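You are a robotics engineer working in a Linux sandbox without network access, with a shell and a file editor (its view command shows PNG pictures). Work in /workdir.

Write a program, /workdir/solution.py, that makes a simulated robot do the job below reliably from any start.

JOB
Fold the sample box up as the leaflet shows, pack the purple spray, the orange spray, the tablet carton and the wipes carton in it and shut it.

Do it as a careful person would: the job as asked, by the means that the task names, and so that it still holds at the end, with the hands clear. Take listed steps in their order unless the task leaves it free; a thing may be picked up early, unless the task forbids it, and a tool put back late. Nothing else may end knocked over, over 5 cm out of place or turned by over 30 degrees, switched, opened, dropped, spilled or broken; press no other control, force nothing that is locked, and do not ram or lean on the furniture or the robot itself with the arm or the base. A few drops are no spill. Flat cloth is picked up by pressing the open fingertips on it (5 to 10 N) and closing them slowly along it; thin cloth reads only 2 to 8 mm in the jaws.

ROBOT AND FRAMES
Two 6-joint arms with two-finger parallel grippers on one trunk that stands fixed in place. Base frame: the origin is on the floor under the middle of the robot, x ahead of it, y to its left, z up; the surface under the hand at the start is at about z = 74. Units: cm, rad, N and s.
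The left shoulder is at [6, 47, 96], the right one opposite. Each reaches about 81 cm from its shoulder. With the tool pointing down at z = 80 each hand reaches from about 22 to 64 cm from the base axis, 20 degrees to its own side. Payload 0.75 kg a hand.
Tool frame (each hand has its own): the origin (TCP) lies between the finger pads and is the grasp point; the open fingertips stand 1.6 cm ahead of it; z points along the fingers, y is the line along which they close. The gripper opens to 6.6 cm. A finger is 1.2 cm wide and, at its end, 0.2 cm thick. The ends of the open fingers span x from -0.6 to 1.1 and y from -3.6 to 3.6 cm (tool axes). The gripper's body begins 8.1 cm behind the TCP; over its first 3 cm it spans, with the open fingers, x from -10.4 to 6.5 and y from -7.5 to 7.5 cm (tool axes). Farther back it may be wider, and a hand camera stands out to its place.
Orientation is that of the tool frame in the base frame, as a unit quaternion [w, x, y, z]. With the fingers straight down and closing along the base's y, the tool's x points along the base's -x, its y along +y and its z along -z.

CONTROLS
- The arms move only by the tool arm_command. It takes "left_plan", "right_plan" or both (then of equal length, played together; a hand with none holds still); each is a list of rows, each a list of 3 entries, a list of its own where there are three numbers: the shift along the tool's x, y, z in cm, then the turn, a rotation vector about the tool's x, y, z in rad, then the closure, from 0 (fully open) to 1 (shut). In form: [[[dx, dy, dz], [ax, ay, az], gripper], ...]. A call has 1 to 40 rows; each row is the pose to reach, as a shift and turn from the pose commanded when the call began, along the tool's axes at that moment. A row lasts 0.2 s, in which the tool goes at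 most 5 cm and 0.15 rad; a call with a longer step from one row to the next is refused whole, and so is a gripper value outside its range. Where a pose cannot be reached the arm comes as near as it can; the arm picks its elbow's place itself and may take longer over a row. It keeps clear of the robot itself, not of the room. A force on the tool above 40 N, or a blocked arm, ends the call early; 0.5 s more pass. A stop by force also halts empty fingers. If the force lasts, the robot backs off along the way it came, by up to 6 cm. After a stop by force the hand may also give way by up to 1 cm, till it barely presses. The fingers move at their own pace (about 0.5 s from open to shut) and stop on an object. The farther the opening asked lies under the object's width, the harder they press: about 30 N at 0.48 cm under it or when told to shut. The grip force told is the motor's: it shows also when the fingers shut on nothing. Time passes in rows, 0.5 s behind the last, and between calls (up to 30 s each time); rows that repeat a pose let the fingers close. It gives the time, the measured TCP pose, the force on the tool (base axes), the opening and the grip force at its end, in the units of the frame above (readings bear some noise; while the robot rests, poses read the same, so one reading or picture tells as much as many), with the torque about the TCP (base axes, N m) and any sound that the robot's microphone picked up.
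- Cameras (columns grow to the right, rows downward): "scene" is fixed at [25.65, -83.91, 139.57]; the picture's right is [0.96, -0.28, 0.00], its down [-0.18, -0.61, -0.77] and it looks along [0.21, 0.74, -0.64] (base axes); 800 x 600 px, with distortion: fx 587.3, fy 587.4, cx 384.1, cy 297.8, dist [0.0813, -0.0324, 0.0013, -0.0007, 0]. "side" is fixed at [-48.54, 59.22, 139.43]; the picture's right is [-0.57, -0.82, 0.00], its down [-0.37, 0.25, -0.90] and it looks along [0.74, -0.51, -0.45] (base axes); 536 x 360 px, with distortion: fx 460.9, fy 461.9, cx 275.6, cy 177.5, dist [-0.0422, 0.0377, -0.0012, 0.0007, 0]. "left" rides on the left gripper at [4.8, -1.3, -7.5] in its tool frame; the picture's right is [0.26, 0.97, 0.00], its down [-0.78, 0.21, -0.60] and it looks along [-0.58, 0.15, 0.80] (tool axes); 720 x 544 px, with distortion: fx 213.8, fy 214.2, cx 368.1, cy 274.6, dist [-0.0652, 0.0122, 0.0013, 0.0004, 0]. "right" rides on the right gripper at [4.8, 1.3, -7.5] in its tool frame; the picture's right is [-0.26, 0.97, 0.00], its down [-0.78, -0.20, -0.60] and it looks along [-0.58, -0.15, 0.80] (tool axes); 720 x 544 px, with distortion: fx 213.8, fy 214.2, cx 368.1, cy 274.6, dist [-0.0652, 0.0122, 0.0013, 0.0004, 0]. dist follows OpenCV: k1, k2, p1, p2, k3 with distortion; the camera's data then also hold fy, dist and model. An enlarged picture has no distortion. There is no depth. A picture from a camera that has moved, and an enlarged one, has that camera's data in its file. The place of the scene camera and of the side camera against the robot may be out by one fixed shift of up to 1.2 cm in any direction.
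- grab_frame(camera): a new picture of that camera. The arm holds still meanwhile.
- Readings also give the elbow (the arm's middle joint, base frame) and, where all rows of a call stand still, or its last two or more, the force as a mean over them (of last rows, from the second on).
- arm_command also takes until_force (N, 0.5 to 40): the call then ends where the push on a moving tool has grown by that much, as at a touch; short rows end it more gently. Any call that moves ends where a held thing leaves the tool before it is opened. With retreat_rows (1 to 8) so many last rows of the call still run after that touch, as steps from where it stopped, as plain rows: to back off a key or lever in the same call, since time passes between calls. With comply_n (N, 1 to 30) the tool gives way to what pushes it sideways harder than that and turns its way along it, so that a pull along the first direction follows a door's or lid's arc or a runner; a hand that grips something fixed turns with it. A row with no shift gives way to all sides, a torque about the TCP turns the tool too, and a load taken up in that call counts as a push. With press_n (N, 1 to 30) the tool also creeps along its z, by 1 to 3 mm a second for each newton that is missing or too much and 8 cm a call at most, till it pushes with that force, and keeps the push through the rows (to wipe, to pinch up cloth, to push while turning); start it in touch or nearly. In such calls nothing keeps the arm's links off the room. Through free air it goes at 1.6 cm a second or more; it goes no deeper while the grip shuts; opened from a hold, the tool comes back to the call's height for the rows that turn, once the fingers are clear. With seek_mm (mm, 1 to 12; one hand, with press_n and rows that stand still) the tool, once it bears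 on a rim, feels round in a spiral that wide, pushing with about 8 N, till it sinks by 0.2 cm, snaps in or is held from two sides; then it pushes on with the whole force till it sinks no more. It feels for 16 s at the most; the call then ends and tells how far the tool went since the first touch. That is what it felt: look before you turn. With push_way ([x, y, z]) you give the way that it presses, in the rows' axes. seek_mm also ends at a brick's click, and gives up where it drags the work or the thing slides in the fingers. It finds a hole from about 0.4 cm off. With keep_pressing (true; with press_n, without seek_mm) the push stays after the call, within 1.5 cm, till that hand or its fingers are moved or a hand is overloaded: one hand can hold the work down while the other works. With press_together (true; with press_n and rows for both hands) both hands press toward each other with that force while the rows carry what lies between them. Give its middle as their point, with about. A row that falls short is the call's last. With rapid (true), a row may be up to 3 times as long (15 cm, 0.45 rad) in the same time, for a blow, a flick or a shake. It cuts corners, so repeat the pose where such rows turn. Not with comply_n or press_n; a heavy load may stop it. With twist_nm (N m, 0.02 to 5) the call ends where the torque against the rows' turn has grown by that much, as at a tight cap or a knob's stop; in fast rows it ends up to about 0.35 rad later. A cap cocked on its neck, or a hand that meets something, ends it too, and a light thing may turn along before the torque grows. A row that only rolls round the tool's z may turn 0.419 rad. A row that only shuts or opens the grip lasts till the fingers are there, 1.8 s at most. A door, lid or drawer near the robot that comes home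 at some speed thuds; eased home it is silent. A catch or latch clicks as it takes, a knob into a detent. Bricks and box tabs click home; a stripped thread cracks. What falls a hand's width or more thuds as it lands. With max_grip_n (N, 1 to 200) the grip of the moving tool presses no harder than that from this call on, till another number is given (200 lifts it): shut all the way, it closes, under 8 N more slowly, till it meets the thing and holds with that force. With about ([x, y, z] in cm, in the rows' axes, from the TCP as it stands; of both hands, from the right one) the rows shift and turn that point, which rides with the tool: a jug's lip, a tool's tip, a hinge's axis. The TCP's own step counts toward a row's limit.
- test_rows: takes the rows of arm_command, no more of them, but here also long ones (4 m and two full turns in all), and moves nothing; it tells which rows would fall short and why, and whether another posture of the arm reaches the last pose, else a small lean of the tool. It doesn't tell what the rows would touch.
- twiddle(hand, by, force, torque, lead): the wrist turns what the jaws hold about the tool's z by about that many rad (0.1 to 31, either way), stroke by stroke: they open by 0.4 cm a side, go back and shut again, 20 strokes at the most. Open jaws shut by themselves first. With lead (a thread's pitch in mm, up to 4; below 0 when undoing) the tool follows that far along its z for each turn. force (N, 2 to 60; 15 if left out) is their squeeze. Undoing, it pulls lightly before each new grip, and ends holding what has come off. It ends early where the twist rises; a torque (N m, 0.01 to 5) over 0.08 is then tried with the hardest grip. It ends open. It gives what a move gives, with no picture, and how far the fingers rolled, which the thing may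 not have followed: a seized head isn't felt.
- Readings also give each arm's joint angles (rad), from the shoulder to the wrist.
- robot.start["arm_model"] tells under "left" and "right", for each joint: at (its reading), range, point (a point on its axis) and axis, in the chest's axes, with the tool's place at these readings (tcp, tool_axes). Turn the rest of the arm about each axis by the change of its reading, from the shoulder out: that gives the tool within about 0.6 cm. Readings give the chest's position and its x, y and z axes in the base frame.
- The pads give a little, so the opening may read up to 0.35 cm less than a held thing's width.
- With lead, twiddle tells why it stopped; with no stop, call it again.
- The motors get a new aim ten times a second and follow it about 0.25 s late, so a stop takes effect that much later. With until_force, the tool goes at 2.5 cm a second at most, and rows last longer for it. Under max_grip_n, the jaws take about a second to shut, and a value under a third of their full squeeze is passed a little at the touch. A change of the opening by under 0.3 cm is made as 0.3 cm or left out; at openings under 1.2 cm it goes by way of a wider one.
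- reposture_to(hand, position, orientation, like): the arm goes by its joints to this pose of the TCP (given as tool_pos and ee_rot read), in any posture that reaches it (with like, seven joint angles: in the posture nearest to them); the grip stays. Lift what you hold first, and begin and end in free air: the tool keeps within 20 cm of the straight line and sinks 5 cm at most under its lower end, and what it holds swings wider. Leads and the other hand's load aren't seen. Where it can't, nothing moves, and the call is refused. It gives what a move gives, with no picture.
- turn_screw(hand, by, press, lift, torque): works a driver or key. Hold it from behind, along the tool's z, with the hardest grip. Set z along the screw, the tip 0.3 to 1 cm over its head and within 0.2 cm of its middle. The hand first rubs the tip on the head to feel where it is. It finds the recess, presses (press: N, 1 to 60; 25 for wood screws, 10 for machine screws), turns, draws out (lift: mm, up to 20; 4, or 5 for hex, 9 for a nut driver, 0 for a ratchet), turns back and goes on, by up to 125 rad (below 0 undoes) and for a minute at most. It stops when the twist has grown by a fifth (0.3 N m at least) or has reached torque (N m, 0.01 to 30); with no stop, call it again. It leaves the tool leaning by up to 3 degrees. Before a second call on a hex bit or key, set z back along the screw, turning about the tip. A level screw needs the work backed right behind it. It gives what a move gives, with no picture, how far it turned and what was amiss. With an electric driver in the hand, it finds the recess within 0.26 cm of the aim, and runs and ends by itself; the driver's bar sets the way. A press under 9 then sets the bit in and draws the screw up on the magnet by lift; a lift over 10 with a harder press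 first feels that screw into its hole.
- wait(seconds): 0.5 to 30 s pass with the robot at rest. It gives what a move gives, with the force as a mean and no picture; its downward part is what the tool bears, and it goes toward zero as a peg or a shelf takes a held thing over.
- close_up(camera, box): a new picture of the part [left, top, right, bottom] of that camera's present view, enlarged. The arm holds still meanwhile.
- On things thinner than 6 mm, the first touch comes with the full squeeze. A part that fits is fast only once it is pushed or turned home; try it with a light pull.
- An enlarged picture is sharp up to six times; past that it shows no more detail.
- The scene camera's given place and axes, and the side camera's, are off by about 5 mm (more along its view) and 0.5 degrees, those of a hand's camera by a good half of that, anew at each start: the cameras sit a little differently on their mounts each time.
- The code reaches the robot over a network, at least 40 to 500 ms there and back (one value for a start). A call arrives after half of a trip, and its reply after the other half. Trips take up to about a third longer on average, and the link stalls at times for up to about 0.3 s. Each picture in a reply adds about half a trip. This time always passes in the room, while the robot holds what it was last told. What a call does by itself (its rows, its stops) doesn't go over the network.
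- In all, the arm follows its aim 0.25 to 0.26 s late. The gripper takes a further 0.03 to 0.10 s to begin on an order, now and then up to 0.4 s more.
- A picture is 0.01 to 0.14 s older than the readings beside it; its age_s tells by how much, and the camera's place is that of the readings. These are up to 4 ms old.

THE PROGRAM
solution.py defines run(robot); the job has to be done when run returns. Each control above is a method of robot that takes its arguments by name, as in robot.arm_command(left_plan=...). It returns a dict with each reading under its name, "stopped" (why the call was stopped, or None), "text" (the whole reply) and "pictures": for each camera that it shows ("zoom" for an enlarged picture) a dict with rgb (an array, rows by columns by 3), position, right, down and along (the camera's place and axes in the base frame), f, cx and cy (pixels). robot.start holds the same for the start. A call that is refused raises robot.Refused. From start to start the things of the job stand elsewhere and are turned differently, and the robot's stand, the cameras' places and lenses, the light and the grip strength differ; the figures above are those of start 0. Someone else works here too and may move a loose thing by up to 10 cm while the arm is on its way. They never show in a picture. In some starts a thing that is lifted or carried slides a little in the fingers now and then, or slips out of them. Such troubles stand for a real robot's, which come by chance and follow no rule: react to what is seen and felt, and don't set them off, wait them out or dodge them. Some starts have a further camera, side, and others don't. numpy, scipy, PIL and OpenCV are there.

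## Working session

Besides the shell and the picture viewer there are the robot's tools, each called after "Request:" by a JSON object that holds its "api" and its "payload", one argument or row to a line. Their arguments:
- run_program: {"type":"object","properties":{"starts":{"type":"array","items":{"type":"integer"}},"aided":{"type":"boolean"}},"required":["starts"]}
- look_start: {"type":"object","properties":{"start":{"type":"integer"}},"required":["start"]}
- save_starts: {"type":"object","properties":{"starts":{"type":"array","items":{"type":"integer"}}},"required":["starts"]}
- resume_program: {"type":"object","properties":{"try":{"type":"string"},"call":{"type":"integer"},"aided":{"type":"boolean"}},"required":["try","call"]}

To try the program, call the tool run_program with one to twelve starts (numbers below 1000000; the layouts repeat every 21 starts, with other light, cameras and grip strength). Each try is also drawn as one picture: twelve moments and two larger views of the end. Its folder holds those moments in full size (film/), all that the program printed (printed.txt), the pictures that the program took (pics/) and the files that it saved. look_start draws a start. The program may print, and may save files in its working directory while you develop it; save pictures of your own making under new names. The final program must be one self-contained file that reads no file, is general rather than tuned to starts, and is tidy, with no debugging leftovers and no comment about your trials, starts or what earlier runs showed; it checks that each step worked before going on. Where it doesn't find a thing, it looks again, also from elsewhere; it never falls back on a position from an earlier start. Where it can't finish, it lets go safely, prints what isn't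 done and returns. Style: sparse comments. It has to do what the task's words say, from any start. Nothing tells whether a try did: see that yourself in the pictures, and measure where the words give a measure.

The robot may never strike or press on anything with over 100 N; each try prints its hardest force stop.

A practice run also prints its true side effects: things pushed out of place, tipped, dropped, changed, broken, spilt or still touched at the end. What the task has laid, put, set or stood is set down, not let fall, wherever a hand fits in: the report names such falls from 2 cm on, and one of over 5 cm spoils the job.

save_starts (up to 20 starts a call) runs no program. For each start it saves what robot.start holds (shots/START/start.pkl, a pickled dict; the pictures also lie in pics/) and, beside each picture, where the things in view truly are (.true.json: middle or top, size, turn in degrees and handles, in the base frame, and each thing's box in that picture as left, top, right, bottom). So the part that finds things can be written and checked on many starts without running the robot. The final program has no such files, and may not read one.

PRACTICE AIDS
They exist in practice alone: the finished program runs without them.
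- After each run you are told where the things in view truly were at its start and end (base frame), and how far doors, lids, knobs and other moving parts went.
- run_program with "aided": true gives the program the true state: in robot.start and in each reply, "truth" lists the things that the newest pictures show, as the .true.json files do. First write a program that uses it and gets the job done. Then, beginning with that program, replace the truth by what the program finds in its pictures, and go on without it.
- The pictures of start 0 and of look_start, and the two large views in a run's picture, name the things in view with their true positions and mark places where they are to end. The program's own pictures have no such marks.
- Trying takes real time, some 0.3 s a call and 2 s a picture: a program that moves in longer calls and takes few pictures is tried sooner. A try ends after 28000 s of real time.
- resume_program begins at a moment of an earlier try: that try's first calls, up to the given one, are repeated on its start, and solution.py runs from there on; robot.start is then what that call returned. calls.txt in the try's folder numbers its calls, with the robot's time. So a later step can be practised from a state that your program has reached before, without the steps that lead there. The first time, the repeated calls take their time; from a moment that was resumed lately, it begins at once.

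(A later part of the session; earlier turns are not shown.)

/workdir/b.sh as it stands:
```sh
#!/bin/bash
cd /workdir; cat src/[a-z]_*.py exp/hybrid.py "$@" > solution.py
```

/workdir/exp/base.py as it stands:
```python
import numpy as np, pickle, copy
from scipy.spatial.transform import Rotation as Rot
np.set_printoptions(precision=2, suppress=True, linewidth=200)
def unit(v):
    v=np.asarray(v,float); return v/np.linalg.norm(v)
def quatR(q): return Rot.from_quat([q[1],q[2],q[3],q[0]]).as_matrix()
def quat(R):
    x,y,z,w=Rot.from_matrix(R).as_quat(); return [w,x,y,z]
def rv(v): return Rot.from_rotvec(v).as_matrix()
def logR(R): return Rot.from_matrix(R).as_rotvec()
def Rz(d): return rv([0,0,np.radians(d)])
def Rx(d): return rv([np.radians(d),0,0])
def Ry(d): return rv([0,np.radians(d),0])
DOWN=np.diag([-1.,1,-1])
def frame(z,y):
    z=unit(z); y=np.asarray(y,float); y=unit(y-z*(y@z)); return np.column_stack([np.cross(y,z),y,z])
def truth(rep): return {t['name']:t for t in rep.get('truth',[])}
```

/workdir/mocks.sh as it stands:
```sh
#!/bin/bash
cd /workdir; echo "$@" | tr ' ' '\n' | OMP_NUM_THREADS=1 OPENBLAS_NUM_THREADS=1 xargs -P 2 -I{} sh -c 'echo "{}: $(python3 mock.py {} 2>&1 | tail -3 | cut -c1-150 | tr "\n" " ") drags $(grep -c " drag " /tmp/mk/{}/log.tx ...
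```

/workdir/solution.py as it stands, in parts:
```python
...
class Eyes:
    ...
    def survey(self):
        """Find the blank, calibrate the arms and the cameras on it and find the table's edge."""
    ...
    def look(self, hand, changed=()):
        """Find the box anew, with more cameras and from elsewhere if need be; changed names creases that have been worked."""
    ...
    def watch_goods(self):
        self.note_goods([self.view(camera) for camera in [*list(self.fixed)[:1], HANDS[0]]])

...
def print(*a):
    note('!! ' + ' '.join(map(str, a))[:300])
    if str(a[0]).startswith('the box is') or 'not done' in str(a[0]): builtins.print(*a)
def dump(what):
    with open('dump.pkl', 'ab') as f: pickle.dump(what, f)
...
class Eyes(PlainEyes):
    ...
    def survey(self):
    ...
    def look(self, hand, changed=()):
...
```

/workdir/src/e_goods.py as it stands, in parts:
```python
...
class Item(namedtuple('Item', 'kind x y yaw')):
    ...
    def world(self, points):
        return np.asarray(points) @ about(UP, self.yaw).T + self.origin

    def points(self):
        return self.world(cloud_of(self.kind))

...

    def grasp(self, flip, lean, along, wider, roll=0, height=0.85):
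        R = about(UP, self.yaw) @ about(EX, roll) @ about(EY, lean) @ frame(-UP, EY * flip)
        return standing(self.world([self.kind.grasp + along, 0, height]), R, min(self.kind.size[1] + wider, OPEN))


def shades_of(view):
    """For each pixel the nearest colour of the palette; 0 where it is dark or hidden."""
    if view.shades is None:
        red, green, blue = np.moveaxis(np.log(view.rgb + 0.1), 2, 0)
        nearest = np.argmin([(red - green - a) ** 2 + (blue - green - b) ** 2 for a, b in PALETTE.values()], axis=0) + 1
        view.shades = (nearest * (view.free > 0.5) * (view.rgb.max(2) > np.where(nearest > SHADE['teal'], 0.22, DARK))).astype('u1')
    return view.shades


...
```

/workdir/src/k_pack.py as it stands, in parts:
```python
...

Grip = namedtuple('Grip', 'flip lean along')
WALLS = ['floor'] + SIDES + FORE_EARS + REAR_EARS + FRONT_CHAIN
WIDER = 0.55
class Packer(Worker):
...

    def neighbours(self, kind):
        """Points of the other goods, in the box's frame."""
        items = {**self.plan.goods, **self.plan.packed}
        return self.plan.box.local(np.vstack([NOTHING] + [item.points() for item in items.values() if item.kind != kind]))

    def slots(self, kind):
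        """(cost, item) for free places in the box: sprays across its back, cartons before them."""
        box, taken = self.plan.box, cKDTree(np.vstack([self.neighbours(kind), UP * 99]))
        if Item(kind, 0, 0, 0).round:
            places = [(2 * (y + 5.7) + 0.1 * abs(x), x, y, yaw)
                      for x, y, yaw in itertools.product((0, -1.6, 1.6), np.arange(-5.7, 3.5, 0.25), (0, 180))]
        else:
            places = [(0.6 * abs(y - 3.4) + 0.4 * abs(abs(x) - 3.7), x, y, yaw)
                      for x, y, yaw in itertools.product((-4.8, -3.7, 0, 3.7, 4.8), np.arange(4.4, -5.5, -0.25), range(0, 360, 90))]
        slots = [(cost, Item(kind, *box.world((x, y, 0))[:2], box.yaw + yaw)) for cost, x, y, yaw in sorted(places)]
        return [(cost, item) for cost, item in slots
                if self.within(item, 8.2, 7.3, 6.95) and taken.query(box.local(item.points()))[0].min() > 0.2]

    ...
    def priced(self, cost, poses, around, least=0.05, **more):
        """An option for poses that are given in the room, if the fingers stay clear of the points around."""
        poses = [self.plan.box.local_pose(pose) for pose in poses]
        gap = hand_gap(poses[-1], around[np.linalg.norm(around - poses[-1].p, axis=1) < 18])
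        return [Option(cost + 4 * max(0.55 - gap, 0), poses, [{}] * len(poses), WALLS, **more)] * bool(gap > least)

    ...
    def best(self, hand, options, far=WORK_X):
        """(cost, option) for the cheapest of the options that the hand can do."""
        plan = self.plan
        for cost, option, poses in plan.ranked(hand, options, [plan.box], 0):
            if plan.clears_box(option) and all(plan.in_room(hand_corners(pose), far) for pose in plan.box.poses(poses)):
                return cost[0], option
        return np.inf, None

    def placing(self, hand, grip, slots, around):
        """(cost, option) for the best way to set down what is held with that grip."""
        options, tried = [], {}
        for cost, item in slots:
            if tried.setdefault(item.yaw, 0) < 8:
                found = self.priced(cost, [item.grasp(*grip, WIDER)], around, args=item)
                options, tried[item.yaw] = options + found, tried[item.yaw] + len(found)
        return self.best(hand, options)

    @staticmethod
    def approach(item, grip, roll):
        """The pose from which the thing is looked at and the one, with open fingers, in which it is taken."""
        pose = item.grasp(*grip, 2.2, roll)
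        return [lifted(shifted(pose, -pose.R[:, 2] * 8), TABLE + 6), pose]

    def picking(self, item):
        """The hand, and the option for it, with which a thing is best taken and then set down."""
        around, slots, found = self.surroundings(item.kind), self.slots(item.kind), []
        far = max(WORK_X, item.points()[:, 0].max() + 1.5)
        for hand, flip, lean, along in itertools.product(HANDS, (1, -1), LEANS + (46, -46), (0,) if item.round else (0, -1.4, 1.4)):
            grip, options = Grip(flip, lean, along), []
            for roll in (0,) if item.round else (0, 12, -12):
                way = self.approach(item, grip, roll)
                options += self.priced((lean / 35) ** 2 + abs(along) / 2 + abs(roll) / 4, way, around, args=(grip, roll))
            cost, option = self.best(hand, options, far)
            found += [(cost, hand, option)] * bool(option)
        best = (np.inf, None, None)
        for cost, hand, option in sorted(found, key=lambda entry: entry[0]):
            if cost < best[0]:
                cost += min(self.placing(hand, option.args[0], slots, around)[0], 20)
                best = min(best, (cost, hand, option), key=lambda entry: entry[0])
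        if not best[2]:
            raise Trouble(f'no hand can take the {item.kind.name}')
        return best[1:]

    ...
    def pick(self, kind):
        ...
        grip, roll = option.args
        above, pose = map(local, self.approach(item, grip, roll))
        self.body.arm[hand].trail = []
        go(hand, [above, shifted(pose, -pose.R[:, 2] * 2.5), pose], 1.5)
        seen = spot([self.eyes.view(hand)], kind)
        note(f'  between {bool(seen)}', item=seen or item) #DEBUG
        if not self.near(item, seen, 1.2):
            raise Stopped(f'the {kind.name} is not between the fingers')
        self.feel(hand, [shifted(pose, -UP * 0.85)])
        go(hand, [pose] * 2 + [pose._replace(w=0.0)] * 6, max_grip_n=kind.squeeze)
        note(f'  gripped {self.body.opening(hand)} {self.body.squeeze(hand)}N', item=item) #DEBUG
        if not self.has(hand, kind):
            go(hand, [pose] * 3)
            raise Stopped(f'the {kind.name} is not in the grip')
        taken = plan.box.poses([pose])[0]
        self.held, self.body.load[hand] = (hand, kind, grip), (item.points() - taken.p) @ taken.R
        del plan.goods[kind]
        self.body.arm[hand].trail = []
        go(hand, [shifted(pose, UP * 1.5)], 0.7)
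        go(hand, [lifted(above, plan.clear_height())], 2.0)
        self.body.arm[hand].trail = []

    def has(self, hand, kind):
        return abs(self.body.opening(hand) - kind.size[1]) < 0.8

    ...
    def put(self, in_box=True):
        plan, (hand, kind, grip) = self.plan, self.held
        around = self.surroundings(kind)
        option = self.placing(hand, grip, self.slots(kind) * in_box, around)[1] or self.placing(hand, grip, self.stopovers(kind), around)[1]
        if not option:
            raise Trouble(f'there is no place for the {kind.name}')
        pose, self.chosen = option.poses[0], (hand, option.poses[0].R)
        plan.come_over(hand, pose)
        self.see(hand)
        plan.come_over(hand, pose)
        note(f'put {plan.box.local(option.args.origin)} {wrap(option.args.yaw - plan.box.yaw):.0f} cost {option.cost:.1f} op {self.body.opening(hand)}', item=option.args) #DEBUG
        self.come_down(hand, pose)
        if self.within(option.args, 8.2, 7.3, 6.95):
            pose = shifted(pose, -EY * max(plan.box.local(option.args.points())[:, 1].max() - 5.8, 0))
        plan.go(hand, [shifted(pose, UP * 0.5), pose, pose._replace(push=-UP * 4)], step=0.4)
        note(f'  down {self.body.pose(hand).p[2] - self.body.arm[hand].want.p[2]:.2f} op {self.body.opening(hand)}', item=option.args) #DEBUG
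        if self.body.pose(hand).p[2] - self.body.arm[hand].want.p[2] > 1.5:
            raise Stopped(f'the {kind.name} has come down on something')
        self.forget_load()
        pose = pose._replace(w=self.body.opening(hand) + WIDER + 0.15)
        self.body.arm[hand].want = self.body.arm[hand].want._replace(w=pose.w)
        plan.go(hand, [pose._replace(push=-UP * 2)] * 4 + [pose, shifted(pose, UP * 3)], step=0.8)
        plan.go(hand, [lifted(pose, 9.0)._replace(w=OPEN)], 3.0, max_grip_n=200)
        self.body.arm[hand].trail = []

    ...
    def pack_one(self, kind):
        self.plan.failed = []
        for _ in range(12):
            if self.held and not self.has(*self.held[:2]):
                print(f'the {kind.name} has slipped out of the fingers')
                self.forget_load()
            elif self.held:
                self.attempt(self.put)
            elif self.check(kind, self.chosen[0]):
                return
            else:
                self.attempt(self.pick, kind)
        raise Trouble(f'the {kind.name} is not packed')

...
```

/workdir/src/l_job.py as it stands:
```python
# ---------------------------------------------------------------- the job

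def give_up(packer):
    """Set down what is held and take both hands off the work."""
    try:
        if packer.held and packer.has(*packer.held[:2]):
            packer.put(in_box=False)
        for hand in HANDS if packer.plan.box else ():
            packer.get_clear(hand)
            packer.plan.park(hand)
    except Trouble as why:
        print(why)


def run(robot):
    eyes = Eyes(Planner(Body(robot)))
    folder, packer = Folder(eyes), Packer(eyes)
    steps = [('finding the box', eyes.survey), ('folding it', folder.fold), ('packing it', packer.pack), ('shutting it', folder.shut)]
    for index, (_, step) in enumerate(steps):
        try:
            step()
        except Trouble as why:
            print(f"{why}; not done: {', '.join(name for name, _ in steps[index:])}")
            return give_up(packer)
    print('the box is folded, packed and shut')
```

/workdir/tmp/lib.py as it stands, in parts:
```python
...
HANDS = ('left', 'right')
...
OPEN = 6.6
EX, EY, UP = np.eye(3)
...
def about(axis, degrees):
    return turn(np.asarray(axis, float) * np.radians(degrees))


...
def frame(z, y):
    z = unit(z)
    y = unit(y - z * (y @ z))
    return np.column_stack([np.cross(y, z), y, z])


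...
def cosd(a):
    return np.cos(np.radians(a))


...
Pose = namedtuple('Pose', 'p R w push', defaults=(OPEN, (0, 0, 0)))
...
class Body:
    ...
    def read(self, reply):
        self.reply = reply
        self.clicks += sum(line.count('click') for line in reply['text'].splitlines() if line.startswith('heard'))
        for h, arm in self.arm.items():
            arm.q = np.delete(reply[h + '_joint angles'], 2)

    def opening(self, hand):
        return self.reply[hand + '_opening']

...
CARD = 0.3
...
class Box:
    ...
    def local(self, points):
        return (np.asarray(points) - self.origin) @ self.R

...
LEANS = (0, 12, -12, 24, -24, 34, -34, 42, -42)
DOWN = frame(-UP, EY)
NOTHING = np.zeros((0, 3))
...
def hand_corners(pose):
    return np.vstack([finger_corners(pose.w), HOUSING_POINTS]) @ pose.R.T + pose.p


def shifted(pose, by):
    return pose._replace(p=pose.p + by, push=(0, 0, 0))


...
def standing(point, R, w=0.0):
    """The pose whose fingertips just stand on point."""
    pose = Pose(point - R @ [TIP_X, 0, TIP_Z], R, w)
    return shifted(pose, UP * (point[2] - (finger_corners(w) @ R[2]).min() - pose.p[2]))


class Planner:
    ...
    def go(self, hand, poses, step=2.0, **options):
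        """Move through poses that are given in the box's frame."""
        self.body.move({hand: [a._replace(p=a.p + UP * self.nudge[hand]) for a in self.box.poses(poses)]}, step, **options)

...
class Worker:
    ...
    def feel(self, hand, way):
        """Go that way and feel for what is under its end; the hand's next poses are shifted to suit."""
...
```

```bash
cd /workdir && python3 - <<'EOF'
p='src/e_goods.py'; s=open(p).read()
old=s[s.index("    def grasp(self"):s.index("def shades_of")]
s=s.replace(old,'''    def meets(self, item, margin):
        outlines = [((a.x, a.y), np.add(a.kind.size[:2], margin).tolist(), a.yaw) for a in (self, item)]
        return cv2.rotatedRectangleIntersection(*outlines)[0] > 0

    def grasp(self, grip, wider, roll=0):
        """The pose that takes it with that grip, rolled about its middle."""
        middle = UP * self.kind.size[2] / 2
        pose = standing(np.array([grip.along, 0, 0.85]), about(EY, grip.lean) @ DOWN, min(grip.width + wider, OPEN))
        R = about(UP, self.yaw + grip.spin) @ about(EX, roll)
        return Pose(self.world(middle + EX * self.kind.grasp) + R @ (pose.p - middle), R @ pose.R, pose.w)


''')
open(p,'w').write(s)
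p='src/k_pack.py'; s=open(p).read()
s=s.replace("Grip = namedtuple('Grip', 'flip lean along')","Grip = namedtuple('Grip', 'spin lean along width')")
s=s.replace('''        box, taken = self.plan.box, cKDTree(np.vstack([self.neighbours(kind), UP * 99]))
''','''        box, others = self.plan.box, self.others(kind)
''')
s=s.replace("and taken.query(box.local(item.points()))[0].min() > 0.2]","and not any(item.meets(one, 0.2) for one in others)]")
old=s[s.index("    def neighbours("):s.index("    def slots(")]
s=s.replace(old,'''    def others(self, kind):
        return [item for item in {**self.plan.goods, **self.plan.packed}.values() if item.kind != kind]

    def neighbours(self, kind):
        """Points of the other goods, in the box's frame."""
        return self.plan.box.local(np.vstack([NOTHING] + [item.points() for item in self.others(kind)]))

''')
old=s[s.index("        options, tried = [], {}"):s.index("    @staticmethod\n    def approach")]
s=s.replace(old,'''        options, tried = [], {}
        for cost, item in slots:
            for roll in (0, 10, -10, 20, -20) if item.round else (0,):
                if tried.setdefault((item.yaw, roll), 0) < 9 and cosd(roll) * cosd(grip.lean) > cosd(48):
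                    found = self.priced(cost + (roll / 20) ** 2, [item.grasp(grip, WIDER, roll)], around, args=item)
                    options += found
                    tried[item.yaw, roll] += len(found)
        return self.best(hand, options)

''')
s=s.replace("pose = item.grasp(*grip, 2.2, roll)","pose = item.grasp(grip, 2.2, roll)")
old=s[s.index("        for hand, flip, lean, along in"):s.index("        best = (np.inf, None, None)")]
s=s.replace(old,'''        spins, shifts, rolls = ((0, 180), (0,), (0,)) if item.round else (range(0, 360, 90), (0, -1.2, 1.2), (0, 10, -10))
        for hand, spin, lean, along in itertools.product(HANDS, spins, LEANS + (46, -46), shifts):
            grip, options = Grip(spin, lean, along, item.kind.size[spin % 180 == 0]), []
            for roll in rolls:
                cost = (lean / 35) ** 2 + abs(along) / 2 + abs(roll) / 4 + 5 * (grip.width > 5)
                options += self.priced(cost, self.approach(item, grip, roll), around, args=(grip, roll))
            cost, option = self.best(hand, options, far)
            found += [(cost, hand, option)] * bool(option)
''')
s=s.replace("self.feel(hand, [shifted(pose, -UP * 0.85)])","self.feel(hand, [shifted(pose, UP * (CARD - hand_corners(pose)[:, 2].min()))])")
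s=s.replace('''        if not self.has(hand, kind):
            go(''','''        if not self.has(hand, kind, grip):
            go(''')
s=s.replace('''    def has(self, hand, kind):
        return abs(self.body.opening(hand) - kind.size[1]) < 0.8''','''    def has(self, hand, kind, grip):
        return -0.8 < self.body.opening(hand) - grip.width < 0.45''')
s=s.replace("self.has(*self.held[:2])","self.has(*self.held)")
s=s.replace("pose = pose._replace(w=self.body.opening(hand) + WIDER + 0.15)","pose = pose._replace(w=min(self.body.opening(hand) + WIDER + 0.15, OPEN))")
open(p,'w').write(s)
p='src/l_job.py'; s=open(p).read()
s=s.replace("packer.has(*packer.held[:2])","packer.has(*packer.held)")
open(p,'w').write(s)
EOF
./b.sh; time ./mocks.sh 3 8 13 14 17 11 15 10; cd /tmp/mk;  for n in 3 8 13 14 17 11 15 10; do echo "== $n"; grep -E ' pick | put |!!' $n/log.txt | cut -c10-150 | sed 's/| err.*/ /; s/op 0.0//; s/Grip//' | uniq | head -10 | paste - - ; done
```

```text
3: the box is folded, packed and shut mock ok 1390.5999999999992 553  drags 8 puts 4 !! 1
8: the box is folded, packed and shut mock ok 1387.799999999999 545  drags 6 puts 4 !! 1
13: the box is folded, packed and shut mock ok 1349.5999999999985 529  drags 5 puts 4 !! 1
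14: the box is folded, packed and shut mock ok 1337.1999999999987 536  drags 6 puts 4 !! 1
17: the box is folded, packed and shut mock ok 1349.9999999999989 543  drags 5 puts 5 !! 1
11: the box is folded, packed and shut mock ok 1391.999999999999 557  drags 9 puts 4 !! 1
15: the box is folded, packed and shut mock ok 1295.3999999999999 518  drags 4 puts 4 !! 1
10: the box is folded, packed and shut mock ok 1390.9999999999989 556  drags 9 puts 4 !! 1
== 3
 pick left purple spray ((spin=0, lean=24, along=0, width=3.1), 0)  	 put [ 0.  -5.7  0.3] -180 cost 1.0   
 pick left orange spray ((spin=0, lean=-12, along=0, width=3.1), 0)  	 put [ 0.   -1.95  0.3 ] 0 cost 8.0   
 pick left tablet carton ((spin=180, lean=-42, along=0, width=4.0), 0)  	 put [4.8 2.4 0.3] -180 cost 2.8   
 pick left wipes carton ((spin=90, lean=-24, along=-1.2, width=6.0), 10)  	 put [-3.7   2.15  0.3 ] -180 cost 2.2   
 !! the box is folded, packed and shut	
== 8
 pick left purple spray ((spin=0, lean=12, along=0, width=3.1), 0)  	 put [-0.  -5.7  0.3] -180 cost 1.0   
 pick left orange spray ((spin=0, lean=-12, along=0, width=3.1), 0)  	 put [ 0.   -1.95  0.3 ] 0 cost 8.0   
 pick left tablet carton ((spin=0, lean=-12, along=0, width=4.0), 0)  	 put [-3.7  3.4  0.3] -90 cost 0.0   
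 pick left wipes carton ((spin=90, lean=-24, along=-1.2, width=6.0), 0)  	 put [3.7  2.15 0.3 ] -180 cost 2.2   
 !! the box is folded, packed and shut	
== 13
 pick left purple spray ((spin=180, lean=24, along=0, width=3.1), 0)  	 put [ 1.6 -5.7  0.3] 0 cost 0.4   
 pick left orange spray ((spin=180, lean=0, along=0, width=3.1), 0)  	 put [ 1.6  -1.95  0.3 ] -180 cost 8.7   
 pick left tablet carton ((spin=0, lean=0, along=0, width=4.0), 0)  	 put [-3.7  3.4  0.3] 90 cost 0.0   
 pick left wipes carton ((spin=90, lean=-24, along=0, width=6.0), 0)  	 put [3.7  3.15 0.3 ] -180 cost 1.4   
 !! the box is folded, packed and shut	
== 14
 pick left purple spray ((spin=0, lean=24, along=0, width=3.1), 0)  	 put [ 0.  -5.7  0.3] -180 cost 1.0   
 pick left orange spray ((spin=0, lean=-12, along=0, width=3.1), 0)  	 put [-0.   -1.95  0.3 ] 0 cost 8.0   
 pick left tablet carton ((spin=0, lean=-12, along=0, width=4.0), -10)  	 put [-3.7  3.4  0.3] -90 cost 0.0   
 pick left wipes carton ((spin=90, lean=-24, along=0, width=6.0), 0)  	 put [3.7  3.15 0.3 ] -180 cost 1.4   
 !! the box is folded, packed and shut	
== 17
 pick left purple spray ((spin=180, lean=24, along=0, width=3.1), 0)  	 put [ 1.6 -5.7  0.3] 0 cost 0.4   
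 pick left orange spray ((spin=0, lean=-12, along=0, width=3.1), 0)  	 put [ 0.   -1.45  0.3 ] 0 cost 9.1   
 pick left tablet carton ((spin=0, lean=-12, along=0, width=4.0), 0)  	 put [-3.7  3.4  0.3] -90 cost 0.0   
 pick left wipes carton ((spin=270, lean=-34, along=-1.2, width=6.0), 0)  	 put [12.4  14.29  0.3 ] 12 cost 21.1   
 pick left wipes carton ((spin=0, lean=-24, along=1.2, width=4.5), 0)  	 put [3.7 3.4 0.3] -90 cost 0.0   
== 11
 pick left purple spray ((spin=180, lean=12, along=0, width=3.1), 0)  	 put [ 1.6 -5.7  0.3] 0 cost 1.2   
 pick left orange spray ((spin=180, lean=0, along=0, width=3.1), 0)  	 put [ 1.6  -1.95  0.3 ] -180 cost 8.7   
 pick left tablet carton ((spin=0, lean=0, along=0, width=4.0), 0)  	 put [-3.7  3.4  0.3] -90 cost 0.0   
 pick left wipes carton ((spin=180, lean=-12, along=0, width=4.5), 10)  	 put [3.7 3.4 0.3] 90 cost 0.0   
 !! the box is folded, packed and shut	
== 15
 pick left purple spray ((spin=0, lean=-12, along=0, width=3.1), 0)  	 put [ 1.6 -5.7  0.3] 0 cost 1.2   
 pick left orange spray ((spin=0, lean=0, along=0, width=3.1), 0)  	 put [ 1.6  -1.95  0.3 ] -180 cost 8.8   
 pick left tablet carton ((spin=0, lean=0, along=0, width=4.0), 0)  	 put [-3.7  3.4  0.3] 90 cost 0.0   
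 pick left wipes carton ((spin=180, lean=-12, along=0, width=4.5), 0)  	 put [3.7 3.4 0.3] 90 cost 0.0   
 !! the box is folded, packed and shut	
== 10
 pick left purple spray ((spin=0, lean=12, along=0, width=3.1), 0)  	 put [-0.  -5.7  0.3] -180 cost 1.0   
 pick left orange spray ((spin=0, lean=0, along=0, width=3.1), 0)  	 put [-1.6  -1.95  0.3 ] 0 cost 8.1   
 pick left tablet carton ((spin=0, lean=0, along=0, width=4.0), 0)  	 put [-3.7  3.4  0.3] 90 cost 0.0   
 pick left wipes carton ((spin=180, lean=-24, along=0, width=4.5), -10)  	 put [3.7 2.9 0.3] 90 cost 0.3   
 !! the box is folded, packed and shut	
real	2m6.363s
user	3m55.263s
sys	0m0.920s
```

```bash
cd /workdir && cat > tmp/smoke.py <<'EOF'
import sys, runpy, os, time
exec(open('/workdir/mock.py').read().split("if __name__")[0])
os.chdir('/tmp/mk/9'); os.system('rm -f log.txt dump.pkl')
class Real(Mock): pass
m=Real(9)
G=runpy.run_path('/workdir/solution.py')['run'].__globals__
G['SPY']=G['Spy'](m)
eyes=G['Eyes'](G['Planner'](G['Body'](G['SPY'])))
eyes.sighted=lambda h:6
t=time.time(); eyes.survey(); print('survey',time.time()-t)
f=G['Folder'](eyes); t=time.time(); eyes.watch_goods(); print(time.time()-t, eyes.plan.goods)
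t=time.time(); eyes.look('right',['side+']); print(time.time()-t)
print(open('log.txt').read())
EOF
python3 tmp/smoke.py 2>&1 | tail -50 | cut -c1-200
```

```text
survey 5.802825212478638
1.1484942436218262 {Kind(name='purple spray', colour='purple', size=(11.6, 3.1, 3.1), grasp=-2.0, squeeze=14): Item(kind=Kind(name='purple spray', colour='purple', size=(11.6, 3.1, 3.1), grasp=-2.0, s
8.658336400985718
   0    0 home (38.6,-8.8,-4)  | (38.3,-8.9,-4) 
   1    0    register 761 0.94
   5    6    register 827 0.34
   6    6    register 920 0.98
  10   12    register 1065 0.38
  14   18    register 392 0.00
  18   23    register 721 0.25
  22   28    register 520 0.33
  26   35    register 131 0.00
  30   43    register 483 0.00
  34   48    register 364 0.23
  38   53    register 212 0.00
  42   59    register 573 0.13
  46   65    register 695 0.31
  50   70    register 525 0.24
  54   76    register 386 0.28
  61   90    register 759 0.18
  65   95    register 767 0.22
  69  101    register 812 0.19
  73  107    register 1016 0.21
  77  113    register 1133 0.40
  83  123    register 701 0.01
  87  128    register 1016 0.21
  91  134    register 763 0.15
  95  139    register 947 0.13
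  99  145    register 805 0.38
 103  150    register 880 0.16
 107  156    register 1123 0.99
 108  156    register 603 0.92
 108  156 surveyed (38.0,-8.8,-4)  -3.76 edge 16.0 fixed ['scene', 'side'] n [6, 6] misfit 0.11 | (38.3,-8.9,-4) 
 108  156    left [-0.13 -0.33 -1.16  0.44  0.96 -0.29  0.09 -0.03  0.17 -0.03  0.01  0.   -0.02 -0.01 -0.04 -0.01  0.02  0.01]
 108  156    right [ 1.19 -0.12 -0.49 -1.98 -0.61 -0.84 -0.    0.04 -0.   -0.03 -0.07  0.04 -0.    0.01  0.    0.01 -0.03 -0.01]
 122  169    look 6 BAD LOST [0. 0. 0.]  | (38.3,-8.9,-4) side+=0
```

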